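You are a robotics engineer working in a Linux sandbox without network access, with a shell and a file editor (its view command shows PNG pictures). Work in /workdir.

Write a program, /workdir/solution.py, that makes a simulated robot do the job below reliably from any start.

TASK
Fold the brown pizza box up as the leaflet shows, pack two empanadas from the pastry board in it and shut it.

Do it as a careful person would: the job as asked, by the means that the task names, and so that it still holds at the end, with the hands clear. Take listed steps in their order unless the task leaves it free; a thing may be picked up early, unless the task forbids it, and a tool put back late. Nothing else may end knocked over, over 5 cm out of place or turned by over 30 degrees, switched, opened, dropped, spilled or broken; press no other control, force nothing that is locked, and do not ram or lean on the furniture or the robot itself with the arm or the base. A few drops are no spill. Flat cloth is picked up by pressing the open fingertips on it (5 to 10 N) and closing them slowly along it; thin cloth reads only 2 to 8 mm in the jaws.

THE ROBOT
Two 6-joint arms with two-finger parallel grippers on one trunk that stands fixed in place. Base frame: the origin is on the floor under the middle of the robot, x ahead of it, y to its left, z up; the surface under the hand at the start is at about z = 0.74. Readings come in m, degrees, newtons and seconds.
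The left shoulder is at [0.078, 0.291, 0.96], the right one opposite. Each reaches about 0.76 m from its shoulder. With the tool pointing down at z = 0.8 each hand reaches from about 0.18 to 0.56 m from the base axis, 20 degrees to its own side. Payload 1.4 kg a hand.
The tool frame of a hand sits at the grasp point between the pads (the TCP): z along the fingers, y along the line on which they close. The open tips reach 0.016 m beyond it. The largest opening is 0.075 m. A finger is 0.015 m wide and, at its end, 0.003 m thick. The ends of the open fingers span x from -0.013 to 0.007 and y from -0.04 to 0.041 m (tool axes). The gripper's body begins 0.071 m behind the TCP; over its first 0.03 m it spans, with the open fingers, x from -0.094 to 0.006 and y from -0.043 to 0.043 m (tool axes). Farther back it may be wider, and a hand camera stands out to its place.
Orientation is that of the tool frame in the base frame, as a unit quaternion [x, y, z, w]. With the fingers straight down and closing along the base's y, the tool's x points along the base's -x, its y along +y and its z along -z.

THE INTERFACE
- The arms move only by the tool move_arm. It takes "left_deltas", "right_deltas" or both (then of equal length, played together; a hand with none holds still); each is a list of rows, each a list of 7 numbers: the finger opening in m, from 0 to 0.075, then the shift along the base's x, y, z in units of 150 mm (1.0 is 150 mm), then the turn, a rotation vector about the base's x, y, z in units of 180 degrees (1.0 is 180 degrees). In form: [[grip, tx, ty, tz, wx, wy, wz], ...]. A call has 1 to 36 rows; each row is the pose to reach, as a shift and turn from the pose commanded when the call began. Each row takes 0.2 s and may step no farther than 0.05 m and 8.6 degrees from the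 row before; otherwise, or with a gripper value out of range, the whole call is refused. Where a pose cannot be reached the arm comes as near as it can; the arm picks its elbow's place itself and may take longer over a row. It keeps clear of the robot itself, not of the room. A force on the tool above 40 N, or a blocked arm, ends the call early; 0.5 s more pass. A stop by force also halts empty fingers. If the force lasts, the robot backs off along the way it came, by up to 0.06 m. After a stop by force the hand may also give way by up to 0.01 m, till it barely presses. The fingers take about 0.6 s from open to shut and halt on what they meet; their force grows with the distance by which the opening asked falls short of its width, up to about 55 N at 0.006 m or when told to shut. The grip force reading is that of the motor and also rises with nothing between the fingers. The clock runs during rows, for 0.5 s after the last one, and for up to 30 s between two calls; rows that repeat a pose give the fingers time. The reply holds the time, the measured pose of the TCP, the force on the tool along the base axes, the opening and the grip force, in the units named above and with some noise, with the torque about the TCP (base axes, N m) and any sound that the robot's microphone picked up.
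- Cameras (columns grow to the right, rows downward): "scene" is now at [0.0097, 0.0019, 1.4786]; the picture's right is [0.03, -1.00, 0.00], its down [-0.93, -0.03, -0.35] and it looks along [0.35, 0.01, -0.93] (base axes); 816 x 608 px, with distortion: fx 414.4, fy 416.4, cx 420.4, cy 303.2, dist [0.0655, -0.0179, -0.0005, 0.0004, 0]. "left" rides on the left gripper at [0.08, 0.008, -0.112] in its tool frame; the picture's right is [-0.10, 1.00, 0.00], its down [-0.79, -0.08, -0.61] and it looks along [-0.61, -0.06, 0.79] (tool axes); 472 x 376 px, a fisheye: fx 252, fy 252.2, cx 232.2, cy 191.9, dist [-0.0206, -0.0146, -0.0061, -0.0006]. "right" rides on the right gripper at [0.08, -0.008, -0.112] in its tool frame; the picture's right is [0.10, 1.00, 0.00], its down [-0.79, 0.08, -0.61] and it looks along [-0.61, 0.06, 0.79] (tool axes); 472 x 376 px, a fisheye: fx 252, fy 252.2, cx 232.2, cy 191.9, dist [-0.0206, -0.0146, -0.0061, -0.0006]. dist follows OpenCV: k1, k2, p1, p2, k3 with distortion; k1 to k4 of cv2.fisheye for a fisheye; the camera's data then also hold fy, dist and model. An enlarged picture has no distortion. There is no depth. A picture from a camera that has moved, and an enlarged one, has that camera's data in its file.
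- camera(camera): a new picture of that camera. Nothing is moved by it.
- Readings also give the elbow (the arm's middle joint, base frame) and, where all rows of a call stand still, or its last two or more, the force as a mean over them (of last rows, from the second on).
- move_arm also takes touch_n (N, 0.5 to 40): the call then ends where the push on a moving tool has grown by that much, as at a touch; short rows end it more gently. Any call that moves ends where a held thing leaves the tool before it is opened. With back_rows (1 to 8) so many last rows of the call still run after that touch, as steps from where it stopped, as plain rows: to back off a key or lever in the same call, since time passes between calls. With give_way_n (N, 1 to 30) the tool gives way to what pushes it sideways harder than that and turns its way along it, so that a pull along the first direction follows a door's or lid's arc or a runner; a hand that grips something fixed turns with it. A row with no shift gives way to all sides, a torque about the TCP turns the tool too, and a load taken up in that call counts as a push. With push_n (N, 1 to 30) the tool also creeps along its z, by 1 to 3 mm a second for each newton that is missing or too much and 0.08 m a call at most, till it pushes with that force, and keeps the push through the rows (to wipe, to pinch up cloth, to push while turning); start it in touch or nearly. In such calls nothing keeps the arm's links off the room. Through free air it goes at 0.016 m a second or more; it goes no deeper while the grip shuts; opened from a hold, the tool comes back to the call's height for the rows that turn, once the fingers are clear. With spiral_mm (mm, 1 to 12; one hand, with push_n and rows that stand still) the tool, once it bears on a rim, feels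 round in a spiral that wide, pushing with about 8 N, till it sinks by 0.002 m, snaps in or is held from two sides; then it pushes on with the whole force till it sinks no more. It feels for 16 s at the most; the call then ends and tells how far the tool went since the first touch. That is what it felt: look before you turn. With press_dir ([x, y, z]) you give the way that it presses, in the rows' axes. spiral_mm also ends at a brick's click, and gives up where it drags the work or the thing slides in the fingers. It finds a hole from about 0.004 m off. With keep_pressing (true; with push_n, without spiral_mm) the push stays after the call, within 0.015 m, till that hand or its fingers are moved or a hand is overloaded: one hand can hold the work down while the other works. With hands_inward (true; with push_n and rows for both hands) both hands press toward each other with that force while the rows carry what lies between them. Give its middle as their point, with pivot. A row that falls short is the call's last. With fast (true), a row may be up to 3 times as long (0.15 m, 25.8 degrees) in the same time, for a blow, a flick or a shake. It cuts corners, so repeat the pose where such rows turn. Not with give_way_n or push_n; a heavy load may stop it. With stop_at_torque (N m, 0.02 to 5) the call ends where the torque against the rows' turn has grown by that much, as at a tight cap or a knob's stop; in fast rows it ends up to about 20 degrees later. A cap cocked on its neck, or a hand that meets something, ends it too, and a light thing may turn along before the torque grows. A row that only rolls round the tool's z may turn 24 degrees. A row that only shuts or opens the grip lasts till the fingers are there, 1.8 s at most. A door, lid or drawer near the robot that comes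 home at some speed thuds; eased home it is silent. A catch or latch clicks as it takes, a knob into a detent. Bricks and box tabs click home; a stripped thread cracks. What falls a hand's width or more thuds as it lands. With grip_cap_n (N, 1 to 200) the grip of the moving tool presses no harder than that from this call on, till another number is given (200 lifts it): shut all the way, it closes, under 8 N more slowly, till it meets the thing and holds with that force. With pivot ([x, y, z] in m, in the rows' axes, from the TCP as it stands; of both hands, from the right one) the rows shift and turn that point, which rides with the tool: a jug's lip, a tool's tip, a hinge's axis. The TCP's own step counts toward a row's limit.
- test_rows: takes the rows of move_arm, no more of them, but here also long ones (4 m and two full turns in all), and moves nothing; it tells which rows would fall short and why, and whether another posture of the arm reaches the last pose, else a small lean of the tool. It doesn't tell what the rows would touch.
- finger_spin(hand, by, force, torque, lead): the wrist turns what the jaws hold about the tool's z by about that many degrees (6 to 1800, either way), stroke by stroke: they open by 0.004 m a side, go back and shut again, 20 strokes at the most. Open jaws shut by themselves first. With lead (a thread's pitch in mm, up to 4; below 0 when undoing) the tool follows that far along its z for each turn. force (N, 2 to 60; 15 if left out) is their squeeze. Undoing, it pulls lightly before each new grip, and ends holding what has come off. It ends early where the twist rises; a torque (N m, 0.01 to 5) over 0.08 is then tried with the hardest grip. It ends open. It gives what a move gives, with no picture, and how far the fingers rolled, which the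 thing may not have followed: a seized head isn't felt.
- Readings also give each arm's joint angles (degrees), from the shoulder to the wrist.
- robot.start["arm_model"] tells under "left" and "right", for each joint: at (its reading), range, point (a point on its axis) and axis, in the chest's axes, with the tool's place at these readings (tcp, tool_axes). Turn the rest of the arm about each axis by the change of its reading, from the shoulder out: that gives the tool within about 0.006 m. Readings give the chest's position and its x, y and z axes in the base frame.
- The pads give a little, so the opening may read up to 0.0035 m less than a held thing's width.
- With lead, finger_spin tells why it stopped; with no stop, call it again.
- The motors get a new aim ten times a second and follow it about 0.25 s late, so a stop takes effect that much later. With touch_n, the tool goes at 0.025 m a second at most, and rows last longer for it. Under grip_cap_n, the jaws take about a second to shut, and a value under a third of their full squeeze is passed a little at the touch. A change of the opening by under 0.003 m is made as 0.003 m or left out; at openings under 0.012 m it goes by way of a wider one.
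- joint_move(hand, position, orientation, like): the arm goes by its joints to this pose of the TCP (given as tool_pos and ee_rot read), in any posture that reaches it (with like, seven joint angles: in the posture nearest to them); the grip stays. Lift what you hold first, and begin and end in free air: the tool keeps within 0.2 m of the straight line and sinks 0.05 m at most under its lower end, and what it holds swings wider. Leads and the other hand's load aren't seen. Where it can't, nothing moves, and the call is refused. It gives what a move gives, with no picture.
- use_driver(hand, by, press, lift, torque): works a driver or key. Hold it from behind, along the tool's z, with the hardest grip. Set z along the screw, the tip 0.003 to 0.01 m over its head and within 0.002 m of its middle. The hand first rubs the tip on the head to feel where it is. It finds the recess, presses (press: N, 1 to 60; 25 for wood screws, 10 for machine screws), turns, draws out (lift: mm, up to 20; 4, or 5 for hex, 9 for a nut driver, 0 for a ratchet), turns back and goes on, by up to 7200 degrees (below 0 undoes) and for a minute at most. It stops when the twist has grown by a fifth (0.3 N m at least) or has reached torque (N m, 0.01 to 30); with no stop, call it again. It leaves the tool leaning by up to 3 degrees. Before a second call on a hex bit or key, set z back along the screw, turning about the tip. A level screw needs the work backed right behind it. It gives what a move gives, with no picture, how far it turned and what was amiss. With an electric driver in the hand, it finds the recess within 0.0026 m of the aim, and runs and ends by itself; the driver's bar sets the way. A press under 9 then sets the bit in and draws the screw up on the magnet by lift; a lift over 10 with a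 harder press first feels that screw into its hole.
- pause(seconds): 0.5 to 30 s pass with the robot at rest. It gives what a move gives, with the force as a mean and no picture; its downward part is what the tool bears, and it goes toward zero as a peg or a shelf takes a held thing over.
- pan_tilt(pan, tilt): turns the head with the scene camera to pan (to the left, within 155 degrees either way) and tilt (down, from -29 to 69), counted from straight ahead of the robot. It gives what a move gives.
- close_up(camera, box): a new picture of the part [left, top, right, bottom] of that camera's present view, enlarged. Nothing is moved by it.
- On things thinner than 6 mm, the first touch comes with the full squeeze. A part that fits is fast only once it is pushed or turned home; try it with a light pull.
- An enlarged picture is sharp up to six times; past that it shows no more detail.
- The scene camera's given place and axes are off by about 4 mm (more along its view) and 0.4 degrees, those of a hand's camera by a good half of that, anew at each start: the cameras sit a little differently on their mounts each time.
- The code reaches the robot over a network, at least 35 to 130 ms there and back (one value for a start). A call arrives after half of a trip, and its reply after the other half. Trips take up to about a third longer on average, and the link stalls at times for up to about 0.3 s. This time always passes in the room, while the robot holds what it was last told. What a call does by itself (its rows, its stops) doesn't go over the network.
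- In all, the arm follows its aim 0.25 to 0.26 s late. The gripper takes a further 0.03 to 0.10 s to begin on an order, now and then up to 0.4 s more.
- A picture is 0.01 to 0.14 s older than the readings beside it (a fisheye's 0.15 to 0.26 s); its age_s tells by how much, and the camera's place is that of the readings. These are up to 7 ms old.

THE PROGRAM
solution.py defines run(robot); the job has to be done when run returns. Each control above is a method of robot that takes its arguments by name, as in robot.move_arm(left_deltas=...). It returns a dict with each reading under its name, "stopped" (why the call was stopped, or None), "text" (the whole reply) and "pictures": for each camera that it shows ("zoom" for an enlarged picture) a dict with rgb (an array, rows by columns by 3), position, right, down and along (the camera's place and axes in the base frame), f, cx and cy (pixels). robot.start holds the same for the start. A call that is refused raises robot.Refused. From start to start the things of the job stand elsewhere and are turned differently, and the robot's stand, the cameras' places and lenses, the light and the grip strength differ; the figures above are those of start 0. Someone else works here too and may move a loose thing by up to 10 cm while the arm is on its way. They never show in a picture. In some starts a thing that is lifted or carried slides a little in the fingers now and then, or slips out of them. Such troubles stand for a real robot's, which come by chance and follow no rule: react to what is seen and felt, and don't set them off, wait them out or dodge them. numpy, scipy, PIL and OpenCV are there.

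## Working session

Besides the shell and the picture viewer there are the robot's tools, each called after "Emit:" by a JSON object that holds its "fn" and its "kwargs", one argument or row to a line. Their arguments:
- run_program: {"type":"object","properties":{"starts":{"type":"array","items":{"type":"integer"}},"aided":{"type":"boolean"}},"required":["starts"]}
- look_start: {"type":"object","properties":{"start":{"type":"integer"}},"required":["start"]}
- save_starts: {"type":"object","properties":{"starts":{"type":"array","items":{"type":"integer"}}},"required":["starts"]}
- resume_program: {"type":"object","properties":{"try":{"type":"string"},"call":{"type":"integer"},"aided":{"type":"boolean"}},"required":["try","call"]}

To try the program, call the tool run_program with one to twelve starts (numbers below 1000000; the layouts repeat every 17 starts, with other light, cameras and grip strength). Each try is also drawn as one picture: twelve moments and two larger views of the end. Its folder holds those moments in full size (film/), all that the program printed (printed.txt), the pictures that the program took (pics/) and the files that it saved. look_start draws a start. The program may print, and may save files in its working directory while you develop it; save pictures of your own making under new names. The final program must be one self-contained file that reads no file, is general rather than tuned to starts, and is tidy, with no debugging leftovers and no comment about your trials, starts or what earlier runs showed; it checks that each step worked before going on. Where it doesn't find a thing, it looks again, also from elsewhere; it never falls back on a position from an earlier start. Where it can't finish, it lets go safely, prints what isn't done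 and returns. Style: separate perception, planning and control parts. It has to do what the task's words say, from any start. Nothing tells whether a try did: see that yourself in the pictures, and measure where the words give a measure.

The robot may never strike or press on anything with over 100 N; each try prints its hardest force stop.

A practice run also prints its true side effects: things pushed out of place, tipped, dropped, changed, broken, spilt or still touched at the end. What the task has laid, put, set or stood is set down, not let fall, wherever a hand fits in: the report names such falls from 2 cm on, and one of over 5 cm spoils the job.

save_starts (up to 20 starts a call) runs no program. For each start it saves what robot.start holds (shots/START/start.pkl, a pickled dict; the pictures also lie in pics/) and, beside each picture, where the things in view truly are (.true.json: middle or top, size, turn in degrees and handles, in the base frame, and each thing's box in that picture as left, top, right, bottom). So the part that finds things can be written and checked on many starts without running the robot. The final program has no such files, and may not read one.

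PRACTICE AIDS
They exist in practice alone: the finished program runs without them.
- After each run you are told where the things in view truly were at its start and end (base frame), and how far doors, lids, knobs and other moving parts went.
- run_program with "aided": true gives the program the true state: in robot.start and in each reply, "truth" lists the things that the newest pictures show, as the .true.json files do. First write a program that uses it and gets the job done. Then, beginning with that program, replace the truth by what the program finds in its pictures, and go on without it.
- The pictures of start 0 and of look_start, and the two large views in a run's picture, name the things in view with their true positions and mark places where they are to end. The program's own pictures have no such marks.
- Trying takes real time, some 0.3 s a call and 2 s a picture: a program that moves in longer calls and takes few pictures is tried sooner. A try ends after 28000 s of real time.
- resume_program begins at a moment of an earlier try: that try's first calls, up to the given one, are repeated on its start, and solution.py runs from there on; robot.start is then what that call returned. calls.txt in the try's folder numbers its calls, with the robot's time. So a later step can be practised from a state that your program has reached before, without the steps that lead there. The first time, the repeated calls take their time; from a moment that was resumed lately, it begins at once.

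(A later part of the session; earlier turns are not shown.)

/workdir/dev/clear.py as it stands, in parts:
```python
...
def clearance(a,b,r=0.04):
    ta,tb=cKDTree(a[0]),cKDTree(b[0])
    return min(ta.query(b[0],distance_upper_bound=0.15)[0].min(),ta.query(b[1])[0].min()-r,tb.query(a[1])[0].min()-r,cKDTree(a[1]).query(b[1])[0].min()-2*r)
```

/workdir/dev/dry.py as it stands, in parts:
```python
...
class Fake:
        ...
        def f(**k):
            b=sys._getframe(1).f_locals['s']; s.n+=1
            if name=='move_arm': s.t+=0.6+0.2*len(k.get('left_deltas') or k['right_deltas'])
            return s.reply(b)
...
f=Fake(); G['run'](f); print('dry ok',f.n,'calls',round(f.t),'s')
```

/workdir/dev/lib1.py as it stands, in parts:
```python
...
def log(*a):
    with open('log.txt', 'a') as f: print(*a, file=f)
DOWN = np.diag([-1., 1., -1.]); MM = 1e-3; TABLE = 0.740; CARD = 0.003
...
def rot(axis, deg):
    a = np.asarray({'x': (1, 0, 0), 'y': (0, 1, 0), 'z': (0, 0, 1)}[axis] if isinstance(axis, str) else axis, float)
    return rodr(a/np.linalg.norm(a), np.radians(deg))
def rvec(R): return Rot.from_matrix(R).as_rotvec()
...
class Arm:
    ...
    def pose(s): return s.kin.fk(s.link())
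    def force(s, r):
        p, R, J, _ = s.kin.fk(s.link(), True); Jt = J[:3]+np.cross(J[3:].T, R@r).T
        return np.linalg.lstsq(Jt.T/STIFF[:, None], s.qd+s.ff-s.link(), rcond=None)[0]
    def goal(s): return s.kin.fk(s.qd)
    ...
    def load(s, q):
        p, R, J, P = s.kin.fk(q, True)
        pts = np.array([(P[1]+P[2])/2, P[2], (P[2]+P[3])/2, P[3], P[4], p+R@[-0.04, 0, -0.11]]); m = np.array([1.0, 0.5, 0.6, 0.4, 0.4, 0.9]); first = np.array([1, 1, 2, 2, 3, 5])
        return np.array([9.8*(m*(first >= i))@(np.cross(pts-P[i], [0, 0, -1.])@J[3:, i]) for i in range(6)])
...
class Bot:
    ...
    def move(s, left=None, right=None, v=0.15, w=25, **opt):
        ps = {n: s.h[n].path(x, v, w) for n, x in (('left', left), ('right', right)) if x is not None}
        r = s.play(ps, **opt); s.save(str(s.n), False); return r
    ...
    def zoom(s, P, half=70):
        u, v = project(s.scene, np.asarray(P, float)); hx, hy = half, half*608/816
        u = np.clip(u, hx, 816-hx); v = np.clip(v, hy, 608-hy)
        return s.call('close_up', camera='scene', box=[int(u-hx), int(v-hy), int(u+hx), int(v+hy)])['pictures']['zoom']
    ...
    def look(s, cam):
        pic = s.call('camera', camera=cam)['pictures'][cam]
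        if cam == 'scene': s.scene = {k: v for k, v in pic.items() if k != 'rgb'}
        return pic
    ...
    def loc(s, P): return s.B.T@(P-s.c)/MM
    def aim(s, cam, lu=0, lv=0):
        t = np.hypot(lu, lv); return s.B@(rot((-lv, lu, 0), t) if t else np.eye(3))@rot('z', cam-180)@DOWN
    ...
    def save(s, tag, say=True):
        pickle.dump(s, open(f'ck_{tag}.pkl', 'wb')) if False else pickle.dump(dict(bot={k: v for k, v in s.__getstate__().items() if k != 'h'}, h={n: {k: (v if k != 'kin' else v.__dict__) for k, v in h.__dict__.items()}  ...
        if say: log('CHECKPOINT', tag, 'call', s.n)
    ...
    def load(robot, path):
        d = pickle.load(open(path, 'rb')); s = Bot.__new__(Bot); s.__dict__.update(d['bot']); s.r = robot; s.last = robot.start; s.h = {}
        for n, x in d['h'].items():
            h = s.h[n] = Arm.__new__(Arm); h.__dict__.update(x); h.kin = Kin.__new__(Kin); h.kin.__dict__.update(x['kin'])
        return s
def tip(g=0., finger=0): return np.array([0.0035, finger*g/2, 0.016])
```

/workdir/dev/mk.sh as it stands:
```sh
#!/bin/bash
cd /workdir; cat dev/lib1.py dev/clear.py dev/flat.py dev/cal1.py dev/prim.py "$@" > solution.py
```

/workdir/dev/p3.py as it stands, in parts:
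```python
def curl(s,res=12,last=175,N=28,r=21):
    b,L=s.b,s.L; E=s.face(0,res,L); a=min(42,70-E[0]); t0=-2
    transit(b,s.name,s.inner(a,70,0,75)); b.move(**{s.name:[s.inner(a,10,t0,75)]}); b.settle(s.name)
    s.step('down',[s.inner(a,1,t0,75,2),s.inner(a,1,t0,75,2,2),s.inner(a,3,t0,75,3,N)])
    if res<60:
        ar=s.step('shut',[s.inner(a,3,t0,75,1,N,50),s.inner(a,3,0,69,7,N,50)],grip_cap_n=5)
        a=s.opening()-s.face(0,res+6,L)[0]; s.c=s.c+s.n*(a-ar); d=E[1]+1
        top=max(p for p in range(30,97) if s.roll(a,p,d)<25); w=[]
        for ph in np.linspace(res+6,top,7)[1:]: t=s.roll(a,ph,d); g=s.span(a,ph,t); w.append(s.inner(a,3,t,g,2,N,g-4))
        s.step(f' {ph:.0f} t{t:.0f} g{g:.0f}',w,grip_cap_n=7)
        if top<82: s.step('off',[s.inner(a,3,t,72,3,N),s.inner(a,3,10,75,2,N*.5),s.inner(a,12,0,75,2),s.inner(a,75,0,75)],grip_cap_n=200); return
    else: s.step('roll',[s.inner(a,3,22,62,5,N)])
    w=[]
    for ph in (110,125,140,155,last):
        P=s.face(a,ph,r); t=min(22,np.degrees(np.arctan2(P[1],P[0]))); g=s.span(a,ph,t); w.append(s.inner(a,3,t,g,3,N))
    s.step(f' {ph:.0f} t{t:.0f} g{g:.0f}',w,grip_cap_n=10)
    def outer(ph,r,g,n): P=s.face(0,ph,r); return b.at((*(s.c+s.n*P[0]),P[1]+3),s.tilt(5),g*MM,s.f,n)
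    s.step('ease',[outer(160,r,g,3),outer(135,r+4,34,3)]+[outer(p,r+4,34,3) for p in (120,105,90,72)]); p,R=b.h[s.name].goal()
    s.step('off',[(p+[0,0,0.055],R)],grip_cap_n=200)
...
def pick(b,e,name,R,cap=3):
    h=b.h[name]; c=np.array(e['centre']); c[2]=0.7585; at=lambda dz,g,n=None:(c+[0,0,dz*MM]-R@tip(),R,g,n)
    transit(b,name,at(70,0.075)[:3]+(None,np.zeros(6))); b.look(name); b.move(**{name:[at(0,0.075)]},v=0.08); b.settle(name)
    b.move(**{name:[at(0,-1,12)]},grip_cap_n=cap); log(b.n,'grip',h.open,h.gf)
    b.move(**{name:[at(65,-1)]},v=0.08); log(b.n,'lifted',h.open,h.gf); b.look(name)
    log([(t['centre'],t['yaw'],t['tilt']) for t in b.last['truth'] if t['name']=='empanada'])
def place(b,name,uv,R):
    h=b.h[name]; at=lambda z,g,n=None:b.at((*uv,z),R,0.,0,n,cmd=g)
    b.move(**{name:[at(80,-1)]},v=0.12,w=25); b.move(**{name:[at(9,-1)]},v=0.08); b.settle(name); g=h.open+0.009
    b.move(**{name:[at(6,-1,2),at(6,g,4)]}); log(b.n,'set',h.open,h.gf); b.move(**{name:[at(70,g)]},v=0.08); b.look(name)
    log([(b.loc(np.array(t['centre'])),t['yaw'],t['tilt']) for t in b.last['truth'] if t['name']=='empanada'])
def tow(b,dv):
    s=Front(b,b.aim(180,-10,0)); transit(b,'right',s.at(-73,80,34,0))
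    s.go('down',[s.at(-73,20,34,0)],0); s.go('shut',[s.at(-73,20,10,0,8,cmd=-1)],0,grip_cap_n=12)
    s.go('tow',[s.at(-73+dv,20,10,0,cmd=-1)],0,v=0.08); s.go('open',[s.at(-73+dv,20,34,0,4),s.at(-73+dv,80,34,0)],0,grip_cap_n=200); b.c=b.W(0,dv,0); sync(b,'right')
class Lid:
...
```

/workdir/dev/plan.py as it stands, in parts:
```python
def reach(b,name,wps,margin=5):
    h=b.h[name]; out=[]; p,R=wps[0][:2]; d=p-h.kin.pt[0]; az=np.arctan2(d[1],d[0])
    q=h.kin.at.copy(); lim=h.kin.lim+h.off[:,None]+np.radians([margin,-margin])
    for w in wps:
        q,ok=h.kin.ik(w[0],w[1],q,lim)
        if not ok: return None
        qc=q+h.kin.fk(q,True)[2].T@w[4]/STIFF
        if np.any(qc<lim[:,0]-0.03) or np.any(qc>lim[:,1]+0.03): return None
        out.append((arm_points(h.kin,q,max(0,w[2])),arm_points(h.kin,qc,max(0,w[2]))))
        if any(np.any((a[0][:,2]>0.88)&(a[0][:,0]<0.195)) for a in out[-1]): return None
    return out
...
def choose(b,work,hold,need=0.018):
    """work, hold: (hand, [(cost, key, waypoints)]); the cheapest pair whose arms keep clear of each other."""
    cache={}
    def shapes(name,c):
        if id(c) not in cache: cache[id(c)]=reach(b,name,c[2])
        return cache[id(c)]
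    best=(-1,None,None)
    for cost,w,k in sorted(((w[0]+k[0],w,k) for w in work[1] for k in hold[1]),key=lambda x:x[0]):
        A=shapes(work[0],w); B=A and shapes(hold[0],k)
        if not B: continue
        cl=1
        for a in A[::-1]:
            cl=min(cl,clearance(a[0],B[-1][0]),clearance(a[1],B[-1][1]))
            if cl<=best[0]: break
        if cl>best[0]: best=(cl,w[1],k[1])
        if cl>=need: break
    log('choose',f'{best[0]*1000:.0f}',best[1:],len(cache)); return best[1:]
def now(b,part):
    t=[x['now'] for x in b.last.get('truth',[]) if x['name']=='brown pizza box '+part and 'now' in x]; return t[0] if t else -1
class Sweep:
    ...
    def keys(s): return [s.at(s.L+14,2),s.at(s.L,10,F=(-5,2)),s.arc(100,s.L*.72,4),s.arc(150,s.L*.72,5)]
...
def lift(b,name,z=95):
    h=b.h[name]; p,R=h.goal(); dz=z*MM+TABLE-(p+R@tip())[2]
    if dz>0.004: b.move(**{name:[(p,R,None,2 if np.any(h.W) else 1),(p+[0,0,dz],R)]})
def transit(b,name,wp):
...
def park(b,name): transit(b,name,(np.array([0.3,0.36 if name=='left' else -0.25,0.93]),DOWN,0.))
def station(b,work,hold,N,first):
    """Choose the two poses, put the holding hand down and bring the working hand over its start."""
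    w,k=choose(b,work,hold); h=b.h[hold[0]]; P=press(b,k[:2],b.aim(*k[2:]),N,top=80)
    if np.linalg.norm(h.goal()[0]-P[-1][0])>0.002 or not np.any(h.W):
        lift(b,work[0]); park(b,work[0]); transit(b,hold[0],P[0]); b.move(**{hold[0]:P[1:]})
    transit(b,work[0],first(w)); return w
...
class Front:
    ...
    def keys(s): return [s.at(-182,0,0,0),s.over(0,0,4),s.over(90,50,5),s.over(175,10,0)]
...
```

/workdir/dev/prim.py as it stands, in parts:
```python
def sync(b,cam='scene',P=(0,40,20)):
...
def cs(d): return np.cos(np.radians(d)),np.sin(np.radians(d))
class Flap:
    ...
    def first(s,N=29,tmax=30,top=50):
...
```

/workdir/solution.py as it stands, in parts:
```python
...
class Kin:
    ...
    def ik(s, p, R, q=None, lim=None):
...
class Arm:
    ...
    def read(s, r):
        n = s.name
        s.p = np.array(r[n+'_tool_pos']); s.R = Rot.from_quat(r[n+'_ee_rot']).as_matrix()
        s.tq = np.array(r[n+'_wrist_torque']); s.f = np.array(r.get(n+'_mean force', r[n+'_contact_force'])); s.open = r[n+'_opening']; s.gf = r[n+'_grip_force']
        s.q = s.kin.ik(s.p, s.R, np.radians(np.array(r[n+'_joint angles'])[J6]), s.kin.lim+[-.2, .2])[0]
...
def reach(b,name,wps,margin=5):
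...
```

```bash
cd /workdir
for r in 056 057; do sed -n '/^def run/,$p' runs/${r}_start16/solution.py; cat runs/$r*/log.txt | cut -c1-150; done
```

```text
def run(robot):
    b=Bot.load(robot,'/workdir/runs/055_start16/ck_231.pkl'); b.n=232; lift(b,'right'); park(b,'right'); lift(b,'left'); sync(b,'left'); b.save('latched')
    for c,n,L,cam,nm,res,last in (((-77.3,200),(-1,0),34.7,90,'left lid wing',18,160),((0,262.5),(0,1),33.8,180,'lid flap',18,172)):
        f=Flap(b,'left',c,n,L,b.aim(cam,0,0)); f.part=nm; f.curl(res,last)
    b.save('wings')
236 sync [390. 151. 740.] -6.0 FW=89.3 IW=91.3 LBE=87.5 LFE=89.5 LLW=18.0 LS=89.5 RBE=87.3 RLW=5.1 RS=89.0 WT=87.8 |[0 0 1]-6,0
CHECKPOINT latched call 236
242 down A-25,-0.1 B50,-1.4 o74/0 =18 bx0
243 shut A-23,0.8 B36,0.9 o59/11 =21 bx1
244  40 t11 g63 A-25,1.6 B30,13.6 o56/8 =42 bx1
245  65 t21 g57 A-24,1.7 B22,21.0 o50/7 =60 bx1
246  105 t22 g36 A-15,1.8 B19,18.3 o37/5 =52 bx-2
247  135 t22 g26 A-10,1.8 B17,16.4 o31/16 =47 bx-4
248  160 t22 g17 A-10,1.7 B17,16.6 o31/16 =48 bx-4
250 back A-8,2.8 B44,27.0 o57/0 =27 bx-4
251 off A-35,76.6 B25,76.6 o60/0 =26 bx-5
257 down A-33,1.7 B41,-0.4 o74/0 =18 bx-5
258 shut A-29,2.2 B35,0.9 o64/10 =20 bx-2
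259  40 t11 g64 A-28,2.5 B28,13.2 o57/4 =44 bx-3
260  65 t21 g57 A-26,2.5 B20,19.9 o49/0 =58 bx-4
261  105 t22 g37 A-21,2.1 B15,18.7 o39/6 =54 bx-11
262  135 t22 g27 A-16,2.3 B12,15.8 o31/16 =46 bx-17
263  172 t12 g14 A-17,2.0 B13,11.7 o31/15 =38 bx-17
265 back A-20,2.2 B33,24.9 o58/0 =28 bx-19
266 off A-35,74.7 B26,74.8 o61/0 =27 bx-20
CHECKPOINT wings call 266
def run(robot):
    b=Bot.load(robot,'/workdir/runs/056_start16/ck_wings.pkl')
    for c,n,L,cam,nm,res,last in (((0,262.5),(0,1),33.8,180,'lid flap',26,172),((-77.3,200),(-1,0),34.7,90,'left lid wing',26,160)):
        sync(b,P=(0,60,0)); f=Flap(b,'left',c,n,L,b.aim(cam,0,0)); f.part=nm; f.curl(res,last)
    b.save('wings')
267 sync [394. 130. 740.] -8.0 LBE=87.0 LLW=26.3 LS=89.5 LF=26.7 RBE=86.8 RLW=5.1 |[0 0 2]-8,0
272 down A-36,0.7 B38,-0.8 o74/0 =27 bx0
273 shut A-35,1.0 B34,2.0 o68/5 =34 bx1
274  52 t10 g64 A-39,1.3 B22,11.6 o62/0 =56 bx1
275  76 t19 g56 A-40,1.2 B9,17.0 o52/0 =80 bx1
276  96 t24 g47 A-41,-1.8 B-1,14.7 o43/0 =100 bx1
277  110 t22 g38 A-40,0.4 B-4,15.3 o39/0 =105 bx1
278  140 t22 g29 A-40,-0.4 B-13,10.2 o30/0 =131 bx1
279  172 t9 g18 A-39,0.3 B-21,3.4 o18/0 =170 bx1
281 back A-40,1.0 B19,22.1 o63/0 =87 bx1
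282 off A-39,76.1 B25,76.0 o63/0 =87 bx1
283 sync [394. 131. 740.] -8.0 LBE=87.0 LLW=26.3 LF=86.6 RBE=86.8 RLW=5.1 RS=89.0 |[0 0 2]-8,0
288 down A-32,-0.9 B43,-2.3 o75/0 =26 bx0
289 shut A-29,-3.5 B40,-1.0 o69/4 =33 bx1
290  52 t10 g65 A-40,-1.6 B21,9.4 o62/10 =53 bx1
291  76 t20 g56 A-46,-0.1 B5,16.7 o54/0 =78 bx1
292  96 t24 g47 A-46,0.2 B-5,17.3 o44/0 =97 bx1
293  110 t22 g38 A-44,1.9 B-8,15.0 o38/0 =106 bx1
294  140 t22 g28 A-46,0.8 B-19,10.8 o28/2 =136 bx1
295  160 t20 g21 A-44,2.0 B-24,8.5 o20/0 =158 bx1
297 back A-43,1.4 B17,21.0 o62/0 =82 bx1
298 off A-37,74.2 B27,74.9 o63/0 =82 bx1
CHECKPOINT wings call 298
```

```bash
cd /workdir; sed -i 's/        if top<82: s.step/        if top<82 or last<110: s.step/' dev/p3.py; cat > dev/p4.py <<'E'
def wing_at(b,su,R,ph,g,n=None,T=0,cmd=None,l=146,up=22,out=0):
    c,k=cs(ph); return b.at(((77.3+out)*su,76.5+l*c-up*k,1.5+l*k+up*c-8),R,g*MM,0,n,(0,T*c-(.7*k if T else 0),T*k+(.7*c if T else 0)),cmd)
def raise_lid(b):
    W=[(c0+(su>0)*.5,(su,c),[wing_at(b,su,b.aim(c),p,10) for p in (0,50,98)]) for su in (-1,1) for c0,c in ((0,90),(1,270))]
    H=('right',[(abs(lv+35)/20+abs(c-180)/100,(0,-15,c,lu,lv),[b.at((0,-15,3),b.aim(c,lu,lv),F=(0,0,-15))]) for c in (180,) for lu in (0,-15) for lv in (-25,-35,-42)])
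    su,c=station(b,('left',W),H,15,lambda w:b.at((92*w[0],222,80),b.aim(w[1]),0.044)); R=b.aim(c); s=Lid(b,R)
    s.go('down',[wing_at(b,su,R,0,44,out=14,up=19)]); s.go('in',[wing_at(b,su,R,0,14,5,up=20,out=2)]); s.go('shut',[wing_at(b,su,R,0,6,6,cmd=-1)],grip_cap_n=7)
    for A in ((6,14,24,34),(46,58,70),(80,90,96)): s.go(f'up{A[-1]}',[wing_at(b,su,R,p,6,2,1.,-1) for p in A])
    s.go('back',[wing_at(b,su,R,p,6,2,T,-1) for p,T in ((88,1),(76,.5),(64,0),(54,0),(46,0))])
    s.go('open',[wing_at(b,su,R,46,44,6,out=14)],grip_cap_n=200); p=b.h['left'].goal()[0]; s.go('off',[(p+[0,0,0.03],R),(p+b.B@[0,-0.0,0.08],R)])
    lift(b,'right'); park(b,'left'); sync(b,P=(0,100,60))
def chain(be,la,l,n):
    c,k=cs(be); c2,k2=cs(be+la); return np.array([76.5+43.1*c+l*c2-n*k2,1.5+43.1*k+l*k2+n*c2])
class Clamp:
    def __init__(s,b,keys): s.b=b; s.keys=keys
    def at(s,name,be,la,w=98,n=None,N=0,T=0,C=0,up=0,l=100,d=19):
        su,cam,lu,lv=s.keys[name]; c,k=cs(w); v,z=chain(be,la,l,d*k); c2,k2=cs(be+la)
        return s.b.at((su*(80.5+d*c),v,z+up),s.b.aim(cam,lu,lv),0.,0,n,(-su*N,-T*k2-C*c2,T*c2-C*k2))
    def go(s,tag,rows):
        b=s.b; b.move(**{n:[s.at(n,*r[:2],**r[2]) for r in rows] for n in s.keys}); out=''
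        for n in s.keys: h=b.h[n]; p,R=h.pose(); P=b.loc(p+R@tip()); pg,Rg=h.goal(); out+=f" {n[0]}{P.round().astype(int)}e{(P-b.loc(pg+Rg@tip())).round().astype(int)}F{b.B.T@h.force(tip())}"
        bx=b.loc(np.array(b.tbox['centre'])); log(f"{b.n} {tag}{out} ="+' '.join(f'{now(b,k):.0f}' for k in ('back wall','lid','lid flap','left lid wing','right lid wing'))+f" bx{bx[0]:.0f},{bx[1]:.0f},{b.tbox['tilt']}")
def clamp(b,be,la):
    def cands(name,su):
        sg=1 if name=='left' else -1
        ks=[(su,c,8 if c==180 else 18,lv*sg) for c in (180,180-90*sg) for lv in (0,15,28)] if su>0 else [(su,180-90*sg,-18,lv*sg) for lv in (0,15,28)]
        return name,[(abs(k[3])/20,k,[Clamp(b,{name:k}).at(name,*x,N=4) for x in ((be,la),(90,68),(90,0))]) for k in ks]
    kl,kr=choose(b,cands('left',1),cands('right',-1)); s=Clamp(b,dict(left=kl,right=kr))
    for n in ('left','right'): transit(b,n,s.at(n,be,la,w=0,up=75,d=34))
    s.go('down',[(be,la,dict(w=0,d=34,up=10))]); b.zoom(b.W(0,100,60),90)
    s.go('in',[(be,la,dict(w=55,N=1,n=3)),(be,la,dict(w=80,N=3,n=3)),(be,la,dict(N=4,n=3))]); b.zoom(b.W(0,100,60),90)
    s.go('up',[(p,la,dict(N=4,T=.3,C=c,n=2)) for p,c in zip(np.linspace(be,90,5)[1:],(0,.3,.7,1.2))])
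    for A,C in (((10,20,30),1.3),((38,45),1),((53,60),.6),((68,),.4)):
        s.go(f'la{A[-1]}',[(90,p,dict(N=4,T=.9,C=C,n=3)) for p in A])
        if A[-1] in (30,60): b.zoom(b.W(0,30,60),80)
    b.save('clamped'); s.go('off',[(90,68,dict(N=1,w=90,T=.5,n=3)),(90,68,dict(w=50,n=3)),(90,68,dict(w=30,up=60))]); sync(b,P=(0,0,60))
E
cat > dev/e48.py <<'E'
def run(robot):
    b=Bot.load(robot,'/workdir/runs/056_start16/ck_wings.pkl')
    for c,n,L,cam,nm in (((-77.3,200),(-1,0),34.7,90,'left lid wing'),((77.3,200),(1,0),34.7,90,'right lid wing'),((0,262.5),(0,1),33.8,180,'lid flap')):
        for i in range(5):
            sync(b,P=(0,200,0)); res=now(b,nm); f=Flap(b,'left',c,n,L,b.aim(cam,0,0)); f.part=nm
            if res>45: break
            if res<9: f.first(tmax=26)
            else: f.curl(res,100)
            if 'DRY' in globals(): break
    b.save('wings'); raise_lid(b); b.save('raised'); tow(b,-55)
    b.look('scene'); b.zoom([0.37,-0.16,0.76],60)
    es=sorted([t for t in b.last['truth'] if t['name']=='empanada'],key=lambda t:-t['centre'][1])
    for e,u in zip(es,(32,-32)):
        pick(b,e,'right',rot('z',e['yaw']%180)@rot('y',-24)@DOWN); place(b,'right',(u,3),b.aim(270,0,-24))
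    park(b,'right'); sync(b,P=(0,60,60)); b.save('packed'); clamp(b,max(30,now(b,'back wall')),now(b,'lid')); b.save('ajar')
E
bash dev/mk.sh dev/plan.py dev/p2.py dev/p3.py dev/p4.py dev/e48.py; python3 dev/dry.py 16; grep choose /tmp/dry/log.txt
```

```text
choose 61 ((-1, 90), (0, -15, 180, 0, -35)) 2
choose -1000 (None, None) 6Traceback (most recent call last):
  File "/workdir/dev/dry.py", line 20, in <module>
    f=Fake(); G['run'](f); print('dry ok',f.n,'calls',round(f.t),'s')
              ~~~~~~~~^^^
  File "solution.py", line 617, in run
    park(b,'right'); sync(b,P=(0,60,60)); b.save('packed'); clamp(b,max(30,now(b,'back wall')),now(b,'lid')); b.save('ajar')
                                                            ~~~~~^^^^^^^^^^^^^^^^^^^^^^^^^^^^^^^^^^^^^^^^^^^
  File "solution.py", line 595, in clamp
    for n in ('left','right'): transit(b,n,s.at(n,be,la,w=0,up=75,d=34))
                                           ~~~~^^^^^^^^^^^^^^^^^^^^^^^^
  File "solution.py", line 583, in at
    su,cam,lu,lv=s.keys[name]; c,k=cs(w); v,z=chain(be,la,l,d*k); c2,k2=cs(be+la)
    ^^^^^^^^^^^^
TypeError: cannot unpack non-iterable NoneType object
```

```bash
cd /workdir; cat > /tmp/t1.py <<'E'
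import pickle,numpy as np,os
os.chdir('/tmp/dry'); G={}; exec(open('/workdir/solution.py').read(),G); globals().update(G)
class R_: start=None
b=Bot.load(R_,'/workdir/runs/062_start16/ck_packed.pkl')
def ok(name,k,xs):
    out=''
    for x in xs:
        w=Clamp(b,{name:k}).at(name,*x,N=4); h=b.h[name]; q,o=h.kin.ik(w[0],w[1],h.kin.at.copy(),h.kin.lim+h.off[:,None]+np.radians([5,-5]))
        out+='.' if reach(b,name,[w]) else ('K' if o else 'x')
    return out
for c in ((.37,.05),(.37,.15),(.43,.15),(.33,.15)):
  for yaw in (-25,0,25):
    b.c=np.r_[c,TABLE]; b.B=rot('z',yaw); print(c,yaw)
    for name,su in (('left',1),('right',-1),('left',-1),('right',1)):
        sg=1 if name=='left' else -1
        ks=[(su,cc,8 if cc==180 else 18,lv*sg) for cc in (180,180-90*sg) for lv in (0,20,35)] if su>0 else [(su,cc,-18,lv*sg) for cc in (180-90*sg,180+90*sg) for lv in (0,20,35)]
        print('   ',name[0],su,' '.join(ok(name,k,((35,0),(90,0),(90,68))) for k in ks))
E
python3 /tmp/t1.py
```

```text
(0.37, 0.05) -25
    l 1 xxx xxx xxx xxx xxx xxx
    r -1 xxK x.K ..K xxx xxx xxx
    l -1 ..K ..K x.. ..K ... ...
    r 1 xx. x.. x.. xxx xx. x..
(0.37, 0.05) 0
    l 1 .xx ... ... xxx Kxx xx.
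    r -1 xKK KKK KKK xxx xxx xxx
    l -1 KKK KKK KKK Kxx Kxx ..x
    r 1 xxx xx. xx. xxx xxx xx.
(0.37, 0.05) 25
    l 1 ... ... ... .xx ... ...
    r -1 KKK KK. KK. xxx xx. xx.
    l -1 KK. KKK KKK xxx xxx xxx
    r 1 xxx xxx xxx xxx xxx xxx
(0.37, 0.15) -25
    l 1 xx. xx. xxx xxx xxx xxx
    r -1 xxx xxK x.K xxx xxx xxx
    l -1 x.K x.K xx. ..K ... ...
    r 1 xxx xx. x.. xxx xxx xx.
(0.37, 0.15) 0
    l 1 .x. KK. x.. Kxx xx. xx.
    r -1 xxK xKK xKK xxx xxx xxx
    l -1 KKK KKK xKK KKx KKK ...
    r 1 xxx xxx xxx xxx xxx xxx
(0.37, 0.15) 25
    l 1 ... ... ... .xK ... ...
    r -1 xKK xK. KK. xxx xxx xxx
    l -1 KK. KKK KKK Kxx Kxx Kxx
    r 1 xxx xxx xxx xxx xxx xxx
(0.43, 0.15) -25
    l 1 xxx xxx xxx xxx xxx xxx
    r -1 xxx xx. xx. xxx xxx xxx
    l -1 x.. x.. xx. ... ... ...
    r 1 xxx xxx xx. xxx xxx xx.
(0.43, 0.15) 0
    l 1 xxx xxx xx. xxx xxx xxx
    r -1 xx. xx. x.. xxx xxx xxx
    l -1 ... ... ... ..x ... ...
    r 1 xxx xxx xxx xxx xxx xxx
(0.43, 0.15) 25
    l 1 .xx ... ... Kxx .x. ...
    r -1 xx. x.. ... xxx xxx xxx
    l -1 K.. K.. K.. Kxx Kxx Kxx
    r 1 xxx xxx xxx xxx xxx xxx
(0.33, 0.15) -25
    l 1 Kx. xx. xx. xx. xx. xxK
    r -1 xxx xxK xKK xxx xxx xxx
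    l -1 xKK xKK xxK .KK .KK ..K
    r 1 xxx xx. x.. xxx xx. xx.
(0.33, 0.15) 0
    l 1 ... ... ... .x. Kx. xx.
    r -1 xxK xKK xKK xxx xxx xxx
    l -1 KKK KKK xKK KKx KKx KKx
    r 1 xxx xxx xx. xxx xxx xx.
(0.33, 0.15) 25
    l 1 ... ... K.. ... ... ...
    r -1 xKK KKK KKK xxx xxx xxx
    l -1 KKK KKK KKK Kxx Kxx Kxx
    r 1 xxx xxx xxx xxx xxx xxx
```

```bash
cd /workdir; cat > dev/e49.py <<'E'
import re
def run(robot):
    b=Bot.load(robot,'/workdir/runs/009_start16/ck_cal.pkl')
    for name,y,cam,lean in (('right',0.0,180,0),('right',-0.1,180,0),('right',0.0,270,12),('right',0.1,270,12),('left',0.1,90,12),('right',0.0,270,25)):
        h=b.h[name]; R=rot('y',-lean)@rot('z',cam-180)@DOWN; out=''
        for z in (0.745,0.77,0.80,0.83,0.86,0.89,0.92):
            rows=[[0.]+((np.array([x,y,z])-R@tip()-h.cp)/0.15).tolist()+(rvec(R@h.cR.T)/np.pi).tolist() for x in np.arange(0.33,0.05,-0.01)]
            t=robot.test_rows(**{name+'_deltas':rows})['text']
            if z==0.80 and y==0: log(t[:600])
            m=re.search(r'row (\d+)',t); k=int(m.group(1)) if m else 99
            out+=f' {z}:{0.33-0.01*(k-2):.2f}'+('B' if 'body' in t[:300] or 'itself' in t[:300] else '')
        log(name,y,cam,lean,out)
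E
bash dev/mk.sh dev/plan.py dev/e49.py
```

```text
(no output)
```

Emit:
{"fn": "resume_program", "kwargs": {
  "try": "runs/009_start16",
  "call": 23,
  "aided": false
}}

```text
start 16: the program ran to its end; ended at 60 s after 42 calls; force stops 0; side effects: none; picture: runs/064_start16/film.png
truly, at the start (base frame, m): brown pizza box middle [0.387, 0.152, 0.741], turned -6.0 degrees; empanada middle [0.333, -0.188, 0.769], turned 117.0 degrees; brown pizza box inside top [0.387, 0.153, 0.743], turned -6.0 degrees; empanada middle [0.41, -0.136, 0.769], turned 129.0 degrees; pastry board middle [0.372, -0.162, 0.747], turned 124.0 degrees; brown pizza box left side middle [0.285, 0.163, 0.741], turned to 0.0 degrees (shut 90.0, open 0.0); brown pizza box left front ear middle [0.274, 0.063, 0.741], turned to -0.0 degrees (shut 90.0, open 0.0); brown pizza box front wall middle [0.377, 0.054, 0.741], turned to -0.0 degrees (shut 90.0, open 0.0); brown pizza box wall top middle [0.374, 0.029, 0.741], turned to -0.0 degrees (shut 90.0, open 0.0); brown pizza box inner wall middle [0.372, 0.005, 0.741], turned to 0.0 degrees (shut 90.0, open 0.0); brown pizza box left back ear middle [0.295, 0.26, 0.741], turned to 0.0 degrees (shut 90.0, open 0.0); brown pizza box back wall middle [0.398, 0.249, 0.741], turned to -0.0 degrees (shut 90.0, open 0.0); brown pizza box right side middle [0.49, 0.141, 0.741], turned to 0.0 degrees (shut 90.0, open 0.0); brown pizza box right front ear middle [0.479, 0.041, 0.741], turned to -0.0 degrees (shut 90.0, open 0.0); brown pizza box right back ear middle [0.5, 0.238, 0.741], turned to 0.0 degrees (shut 90.0, open 0.0); brown pizza box left lid wing middle [0.315, 0.354, 0.741], turned to 0.0 degrees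 (shut 90.0, open 0.0)
truly, at the end (base frame, m): brown pizza box middle [0.387, 0.152, 0.741], turned -6.0 degrees; empanada middle [0.333, -0.188, 0.769], turned 117.0 degrees; brown pizza box inside top [0.387, 0.153, 0.743], turned -6.0 degrees; empanada middle [0.41, -0.136, 0.769], turned 129.0 degrees; brown pizza box left lid wing middle [0.315, 0.354, 0.741], turned to 0.0 degrees (shut 90.0, open 0.0); new sieve middle [0.36, -0.46, 0.786], turned -90.0 degrees; brown pizza box lid flap middle [0.417, 0.43, 0.741], turned to 0.0 degrees (shut 90.0, open 0.0); rusty sieve middle [0.47, -0.38, 0.786], turned -90.0 degrees; pastry board middle [0.372, -0.162, 0.747], turned 124.0 degrees; brown pizza box lid middle [0.408, 0.342, 0.741], turned to 0.0 degrees (shut 90.0, open 0.0); ring nut middle [0.26, -0.49, 0.75], turned 180.0 degrees; brown pizza box left back ear middle [0.295, 0.26, 0.741], turned to 0.0 degrees (shut 90.0, open 0.0); brown pizza box back wall middle [0.398, 0.249, 0.741], turned to -0.0 degrees (shut 90.0, open 0.0); brown pizza box right lid wing middle [0.501, 0.335, 0.741], turned to 0.0 degrees (shut 90.0, open 0.0); brown pizza box left side middle [0.285, 0.163, 0.741], turned to 0.0 degrees (shut 90.0, open 0.0); brown pizza box right back ear middle [0.5, 0.238, 0.741], turned to 0.0 degrees (shut 90.0, open 0.0)
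truly, parts that move: brown pizza box left side turns from 90 (shut) to 0 (open) degrees: 0 at the start, 0 to 0 on the way, 0 at the end; brown pizza box left front ear turns from 90 (shut) to 0 (open) degrees: -0 at the start, -0 to -0 on the way, -0 at the end; brown pizza box front wall turns from 90 (shut) to 0 (open) degrees: -0 at the start, -0 to -0 on the way, -0 at the end; brown pizza box wall top turns from 90 (shut) to 0 (open) degrees: -0 at the start, -0 to -0 on the way, -0 at the end; brown pizza box inner wall turns from 90 (shut) to 0 (open) degrees: 0 at the start, 0 to 0 on the way, 0 at the end; brown pizza box left back ear turns from 90 (shut) to 0 (open) degrees: 0 at the start, 0 to 0 on the way, 0 at the end; brown pizza box back wall turns from 90 (shut) to 0 (open) degrees: -0 at the start, -0 to -0 on the way, -0 at the end; brown pizza box right side turns from 90 (shut) to 0 (open) degrees: 0 at the start, 0 to 0 on the way, 0 at the end
```

```bash
cd /workdir; cat runs/064*/log.txt
```

```text
right hand would fall short: row 18, 19, 20, 21, 22, 23, 24, 25, 26, 27, 28, 29 (row 18: the arm would meet the robot's body; short by 0.007 m and 0.0 degrees; no clear posture reaches the last pose from here)
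right 0.0 180 0  0.745:0.17B 0.77:0.17B 0.8:0.17B 0.83:0.17B 0.86:0.08B 0.89:0.08B 0.92:0.08B
right -0.1 180 0  0.745:0.17B 0.77:0.17B 0.8:0.17B 0.83:0.17B 0.86:-0.64 0.89:-0.64 0.92:-0.64
right hand would fall short: row 11, 12, 13, 14, 15, 16, 17, 18, 19, 20, 21, 22, 23, 24, 25, 26, 27, 28, 29 (row 11: the arm would meet the robot's body; short by 0.011 m and 0.0 degrees; no clear posture reaches the last pose from here)
right 0.0 270 12  0.745:0.25B 0.77:0.25B 0.8:0.24B 0.83:0.22B 0.86:0.21B 0.89:0.06B 0.92:0.06B
right 0.1 270 12  0.745:0.25B 0.77:0.25B 0.8:0.24B 0.83:0.22B 0.86:0.21B 0.89:-0.64 0.92:0.34
left 0.1 90 12  0.745:0.25B 0.77:0.25B 0.8:0.24B 0.83:0.22B 0.86:0.21B 0.89:0.06B 0.92:0.06B
right hand would fall short: row 9, 10, 11, 12, 13, 14, 15, 16, 17, 18, 19, 20, 21, 22, 23, 24, 25, 26, 27, 28, 29 (row 9: the arm would meet the robot's body; short by 0.008 m and 0.0 degrees; no clear posture reaches the last pose from here)
right 0.0 270 25  0.745:0.26B 0.77:0.26B 0.8:0.26B 0.83:0.24B 0.86:0.21B 0.89:0.09B 0.92:0.09B
```

```bash
cd /workdir
sed -i 's/(a\[0\]\[:,2\]>0.88)&(a\[0\]\[:,0\]<0.195)/(a[0][:,2]>0.87)\&(a[0][:,2]<0.955)\&(a[0][:,0]<0.177)/' dev/plan.py; sed -i 's/8 if c==180 else 18/5 if c==180 else 12/; s/180-90\*sg,-18/180-90*sg,-12/' dev/p4.py; sed -i 's/8 if cc==180 else 18/5 if cc==180 else 12/; s/cc,-18/cc,-12/' /tmp/t1.py
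bash dev/mk.sh dev/plan.py dev/p2.py dev/p3.py dev/p4.py dev/e48.py; python3 dev/dry.py 16; grep choose /tmp/dry/log.txt; python3 /tmp/t1.py
```

```text
choose 61 ((-1, 90), (0, -15, 180, 0, -35)) 2
choose -1000 (None, None) 6
(0.37, 0.05) -25
    l 1 xxx xxx xxx xxx xxx xxx
    r -1 xx. x.. ..K xxx xxx xxx
    l -1 ... ... x.. ... ... ...
    r 1 xx. x.. x.. xxx xx. x..
(0.37, 0.05) 0
    l 1 .xx ... ... .xx .K. ...
    r -1 x.. x.. ... xxx xxx xxx
    l -1 ... ... ... .xx .xx ..x
    r 1 xxx xx. xx. xxx xx. xx.
(0.37, 0.05) 25
    l 1 ... ... ... .Kx ... ...
    r -1 K.. K.. K.. xxx xx. xx.
    l -1 K.. KK. KK. xxx xxx xxx
    r 1 xxx xxx xxx xxx xxx xxx
(0.37, 0.15) -25
    l 1 xx. xx. xx. xx. xx. xx.
    r -1 xxx xx. x.K xxx xxx xxx
    l -1 x.. x.. xx. ... ... ...
    r 1 xxx xx. x.. xxx xx. xx.
(0.37, 0.15) 0
    l 1 .K. ... K.. .x. .K. xK.
    r -1 xx. x.. x.. xxx xxx xxx
    l -1 ... ... x.. ..x ... ...
    r 1 xxx xxx xx. xxx xxx xxx
(0.37, 0.15) 25
    l 1 ... ... ... ... ... ...
    r -1 xx. x.. K.. xxx xxx xxx
    l -1 K.. KK. KK. Kxx Kxx Kxx
    r 1 xxx xxx xxx xxx xxx xxx
(0.43, 0.15) -25
    l 1 xxx xxx xxx xxx xxx xxx
    r -1 xxx xx. xx. xxx xxx xxx
    l -1 x.. x.. xx. ... ... ...
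    r 1 xxx xxx xx. xxx xxx xx.
(0.43, 0.15) 0
    l 1 xxx xx. xx. xxx xxx xx.
    r -1 xxx xx. x.. xxx xxx xxx
    l -1 ... ... ... ..x ... ...
    r 1 xxx xxx xxx xxx xxx xxx
(0.43, 0.15) 25
    l 1 .xx ... ... .xx ... ...
    r -1 xx. x.. ... xxx xxx xx.
    l -1 ... K.. K.. .xx Kxx Kxx
    r 1 xxx xxx xxx xxx xxx xxx
(0.33, 0.15) -25
    l 1 ... xx. xx. .K. xx. xx.
    r -1 xxx xxK xKK xxx xxx xxx
    l -1 x.K x.K xxK ..K ..K ...
    r 1 xxx xx. x.. xxx xx. x..
(0.33, 0.15) 0
    l 1 ... ... ... ... ... ...
    r -1 xx. x.. x.. xxx xxx xxx
    l -1 ... ... x.K ..x ..x ..K
    r 1 xxx xxx xx. xxx xxx xx.
(0.33, 0.15) 25
    l 1 ... ... ... ... ... ...
    r -1 xKK x.. K.. xxx xxx xxx
    l -1 K.K KKK KKK Kxx Kxx Kxx
    r 1 xxx xxx xxx xxx xxx xxxTraceback (most recent call last):
  File "/workdir/dev/dry.py", line 20, in <module>
    f=Fake(); G['run'](f); print('dry ok',f.n,'calls',round(f.t),'s')
              ~~~~~~~~^^^
  File "solution.py", line 617, in run
    park(b,'right'); sync(b,P=(0,60,60)); b.save('packed'); clamp(b,max(30,now(b,'back wall')),now(b,'lid')); b.save('ajar')
                                                            ~~~~~^^^^^^^^^^^^^^^^^^^^^^^^^^^^^^^^^^^^^^^^^^^
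  File "solution.py", line 595, in clamp
    for n in ('left','right'): transit(b,n,s.at(n,be,la,w=0,up=75,d=34))
                                           ~~~~^^^^^^^^^^^^^^^^^^^^^^^^
  File "solution.py", line 583, in at
    su,cam,lu,lv=s.keys[name]; c,k=cs(w); v,z=chain(be,la,l,d*k); c2,k2=cs(be+la)
    ^^^^^^^^^^^^
TypeError: cannot unpack non-iterable NoneType object
```

```bash
cd /workdir; python3 - <<'E'
import re
s=open('dev/p4.py').read()
s=s.replace("su,cam,lu,lv=s.keys[name]; c,k=cs(w)","su,cam,lu,l0,l1=s.keys[name]; lv=np.interp(be+la,(40,125),(l0,l1)); c,k=cs(w)")
s=s.replace("ks=[(su,c,5 if c==180 else 12,lv*sg) for c in (180,180-90*sg) for lv in (0,15,28)] if su>0 else [(su,180-90*sg,-12,lv*sg) for lv in (0,15,28)]",
 "LV=[(0,0),(15,15),(28,15),(38,15),(28,28),(38,28)]; ks=[(su,c,5 if c==180 else 12,a*sg,e*sg) for c in (180,180-90*sg) for a,e in LV] if su>0 else [(su,180-90*sg,-12,a*sg,e*sg) for a,e in LV]")
s=s.replace("[(abs(k[3])/20,k,[Clamp(b,{name:k}).at(name,*x,N=4) for x in ((be,la),(90,68),(90,0))])","[(abs(k[3]+k[4])/40,k,[Clamp(b,{name:k}).at(name,be,la,w=0,up=50,d=34)]+[Clamp(b,{name:k}).at(name,*x,N=4) for x in ((be,la),(90,68),(90,0))])")
s=s.replace("w=0,up=75,d=34","w=0,up=50,d=34")
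open('dev/p4.py','w').write(s)
s=open('dev/e48.py').read().replace("tow(b,-55)","tow(b,48-b.c[1]*1000)"); open('dev/e48.py','w').write(s)
E
bash dev/mk.sh dev/plan.py dev/p2.py dev/p3.py dev/p4.py dev/e48.py; python3 dev/dry.py 16; grep choose /tmp/dry/log.txt
```

```text
choose 61 ((-1, 90), (0, -15, 180, 0, -35)) 2
choose -1000 (None, None) 12Traceback (most recent call last):
  File "/workdir/dev/dry.py", line 20, in <module>
    f=Fake(); G['run'](f); print('dry ok',f.n,'calls',round(f.t),'s')
              ~~~~~~~~^^^
  File "solution.py", line 617, in run
    park(b,'right'); sync(b,P=(0,60,60)); b.save('packed'); clamp(b,max(30,now(b,'back wall')),now(b,'lid')); b.save('ajar')
                                                            ~~~~~^^^^^^^^^^^^^^^^^^^^^^^^^^^^^^^^^^^^^^^^^^^
  File "solution.py", line 595, in clamp
    for n in ('left','right'): transit(b,n,s.at(n,be,la,w=0,up=50,d=34))
                                           ~~~~^^^^^^^^^^^^^^^^^^^^^^^^
  File "solution.py", line 583, in at
    su,cam,lu,l0,l1=s.keys[name]; lv=np.interp(be+la,(40,125),(l0,l1)); c,k=cs(w); v,z=chain(be,la,l,d*k); c2,k2=cs(be+la)
    ^^^^^^^^^^^^^^^
TypeError: cannot unpack non-iterable NoneType object
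```

```bash
cd /workdir; cat > /tmp/t1.py <<'E'
import pickle,numpy as np,os
os.chdir('/tmp/dry'); G={}; exec(open('/workdir/solution.py').read(),G); globals().update(G)
class R_: start=None
b=Bot.load(R_,'/workdir/runs/062_start16/ck_packed.pkl')
def ok(name,k):
    out=''; C=Clamp(b,{name:k})
    for w in [C.at(name,32,0,w=0,up=50,d=34),C.at(name,32,0,w=0,up=10,d=34)]+[C.at(name,*x,N=4) for x in ((32,0),(90,0),(90,68))]:
        h=b.h[name]; q,o=h.kin.ik(w[0],w[1],h.kin.at.copy(),h.kin.lim+h.off[:,None]+np.radians([5,-5]))
        out+='.' if reach(b,name,[w]) else ('K' if o else 'x')
    return out
for c in ((.37,.05),(.39,.05),(.41,.05),(.37,0)):
  for yaw in (-8,0,12):
    b.c=np.r_[c,TABLE]; b.B=rot('z',yaw)
    print(c,yaw,'L',' '.join(ok('left',(1,180,5,a,e)) for a,e in ((0,0),(15,15),(28,28))),'R',' '.join(ok('right',(-1,c,-12,-a,-e)) for c in (270,250) for a,e in ((28,15),(38,15),(45,28))))
E
python3 /tmp/t1.py
```

```text
(0.37, 0.05) -8 L xx.xx xx.x. xx... R x.... ..... ..... x.... ..... .....
(0.37, 0.05) 0 L x..xx x.... x.... R ..... ..... ..... KK... KK... KK...
(0.37, 0.05) 12 L ...KK ..... ..... R KK... KK... KK... KK... KK... KK...
(0.39, 0.05) -8 L xxxxx xxxxx xxxx. R xxx.. ..... ..... xxx.. ..... .....
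(0.39, 0.05) 0 L xx.xx x..K. xx... R ..... ..... ..... ..... ..... .....
(0.39, 0.05) 12 L ...xx ..... ..... R KK... .K... .K... ..... ..... .....
(0.41, 0.05) -8 L xxxxx xxxxx xxxxx R xxx.. ..... ..... xxx.. ..... .....
(0.41, 0.05) 0 L xxKxx xx.xx xx.K. R ..... ..... ..... ..... ..... .....
(0.41, 0.05) 12 L ...xx ..... ..... R ..... ..... ..... ..... ..... .....
(0.37, 0) -8 L xxKxx xx.xx xx.K. R ..... ..... ..... ..... ..... .....
(0.37, 0) 0 L x..xx ...K. ..... R ..... ..... ..... KK... KK... KK...
(0.37, 0) 12 L ...xx ..... ..... R KK... KK... KK... KK... KK... KK...
```

```bash
cd /workdir; cat >> dev/p4.py <<'E'
def tow(b,x,y,yaw):
    s=Front(b,b.aim(180,-10,0)); transit(b,'right',s.at(-73,80,34,0))
    s.go('down',[s.at(-73,20,34,0)],0); s.go('shut',[s.at(-73,20,10,0,8,cmd=-1)],0,grip_cap_n=12)
    b.c=np.array([x,y,TABLE]); b.B=rot('z',yaw); s=Front(b,b.aim(180,-10,0))
    s.go('tow',[s.at(-73,20,10,0,cmd=-1)],0,v=0.08,w=15); s.go('open',[s.at(-73,20,34,0,4),s.at(-73,80,34,0)],0,grip_cap_n=200); sync(b,'right')
E
sed -i 's/tow(b,48-b.c\[1\]\*1000)/tow(b,0.395,0.07,13)/' dev/e48.py; bash dev/mk.sh dev/plan.py dev/p2.py dev/p3.py dev/p4.py dev/e48.py; python3 dev/dry.py 16; grep choose /tmp/dry/log.txt
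```

```text
dry ok 97 calls 167 s
choose 61 ((-1, 90), (0, -15, 180, 0, -35)) 2
choose 18 ((1, 180, 5, 38, 28), (-1, 270, -12, -38, -15)) 18
```

```bash
cd /workdir; python3 - <<'E'
s=open('dev/plan.py').read()
s=s.replace("""        for a in A[::-1]:
            cl=min(cl,clearance(a[0],B[-1][0]),clearance(a[1],B[-1][1]))""","""        for a,o in list(zip(A,B if len(B)>1 else B*len(A)))[::-1]:
            cl=min(cl,clearance(a[0],o[0]),clearance(a[1],o[1]))""")
open('dev/plan.py','w').write(s)
E
bash dev/mk.sh dev/plan.py dev/p2.py dev/p3.py dev/p4.py dev/e48.py; python3 dev/dry.py 16; grep choose /tmp/dry/log.txt
```

```text
choose 61 ((-1, 90), (0, -15, 180, 0, -35)) 2
choose 31 ((1, 90, 12, 15, 15), (-1, 270, -12, -38, -15)) 16Traceback (most recent call last):
  File "/workdir/dev/dry.py", line 20, in <module>
    f=Fake(); G['run'](f); print('dry ok',f.n,'calls',round(f.t),'s')
              ~~~~~~~~^^^
  File "solution.py", line 622, in run
    park(b,'right'); sync(b,P=(0,60,60)); b.save('packed'); clamp(b,max(30,now(b,'back wall')),now(b,'lid')); b.save('ajar')
                                                            ~~~~~^^^^^^^^^^^^^^^^^^^^^^^^^^^^^^^^^^^^^^^^^^^
  File "solution.py", line 602, in clamp
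    b.save('clamped'); s.go('off',[(90,68,dict(N=1,w=90,T=.5,n=3)),(90,68,dict(w=50,n=3)),(90,68,dict(w=30,up=60))]); sync(b,P=(0,0,60))
                       ~~~~^^^^^^^^^^^^^^^^^^^^^^^^^^^^^^^^^^^^^^^^^^^^^^^^^^^^^^^^^^^^^^^^^^^^^^^^^^^^^^^^^^^^^^^^^
  File "solution.py", line 586, in go
    b=s.b; b.move(**{n:[s.at(n,*r[:2],**r[2]) for r in rows] for n in s.keys}); out=''
           ~~~~~~^^^^^^^^^^^^^^^^^^^^^^^^^^^^^^^^^^^^^^^^^^^^^^^^^^^^^^^^^^^^^
  File "solution.py", line 123, in move
    ps = {n: s.h[n].path(x, v, w) for n, x in (('left', left), ('right', right)) if x is not None}
             ~~~~~~~~~~~^^^^^^^^^
  File "solution.py", line 87, in path
    q = s.solve(p+(p1-p)*t, rexp(rv*t)@R, q); out.append((q, g+(g1-g)*t if g1 > -0.5 and g > -0.5 else g1, W+(W1-W)*t))
  File "solution.py", line 75, in solve
    if not ok: raise Unreachable(f'{s.name} {p*1000} {np.degrees(q)}')
               ^^^^^^^^^^^^^^^^^^^^^^^^^^^^^^^^^^^^^^^^^^^^^^^^^^^^^^^
Unreachable: left [494.6  72.1 846.1] [ 25.1  70.7  23.6  85.5  70.8 -51.9]
```

```bash
cd /workdir; python3 - <<'E'
s=open('dev/p4.py').read()
s=s.replace("for x in ((be,la),(90,68),(90,0))])","for x in ((be,la),(90,68),(90,30),(90,0))]+[Clamp(b,{name:k}).at(name,90,68,w=30,up=45)])").replace("dict(w=30,up=60)","dict(w=30,up=45)")
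open('dev/p4.py','w').write(s)
E
bash dev/mk.sh dev/plan.py dev/p2.py dev/p3.py dev/p4.py dev/e48.py; python3 dev/dry.py 16; grep choose /tmp/dry/log.txt
```

```text
dry ok 97 calls 168 s
choose 61 ((-1, 90), (0, -15, 180, 0, -35)) 2
choose 37 ((1, 90, 12, 28, 28), (-1, 270, -12, -38, -15)) 18
```

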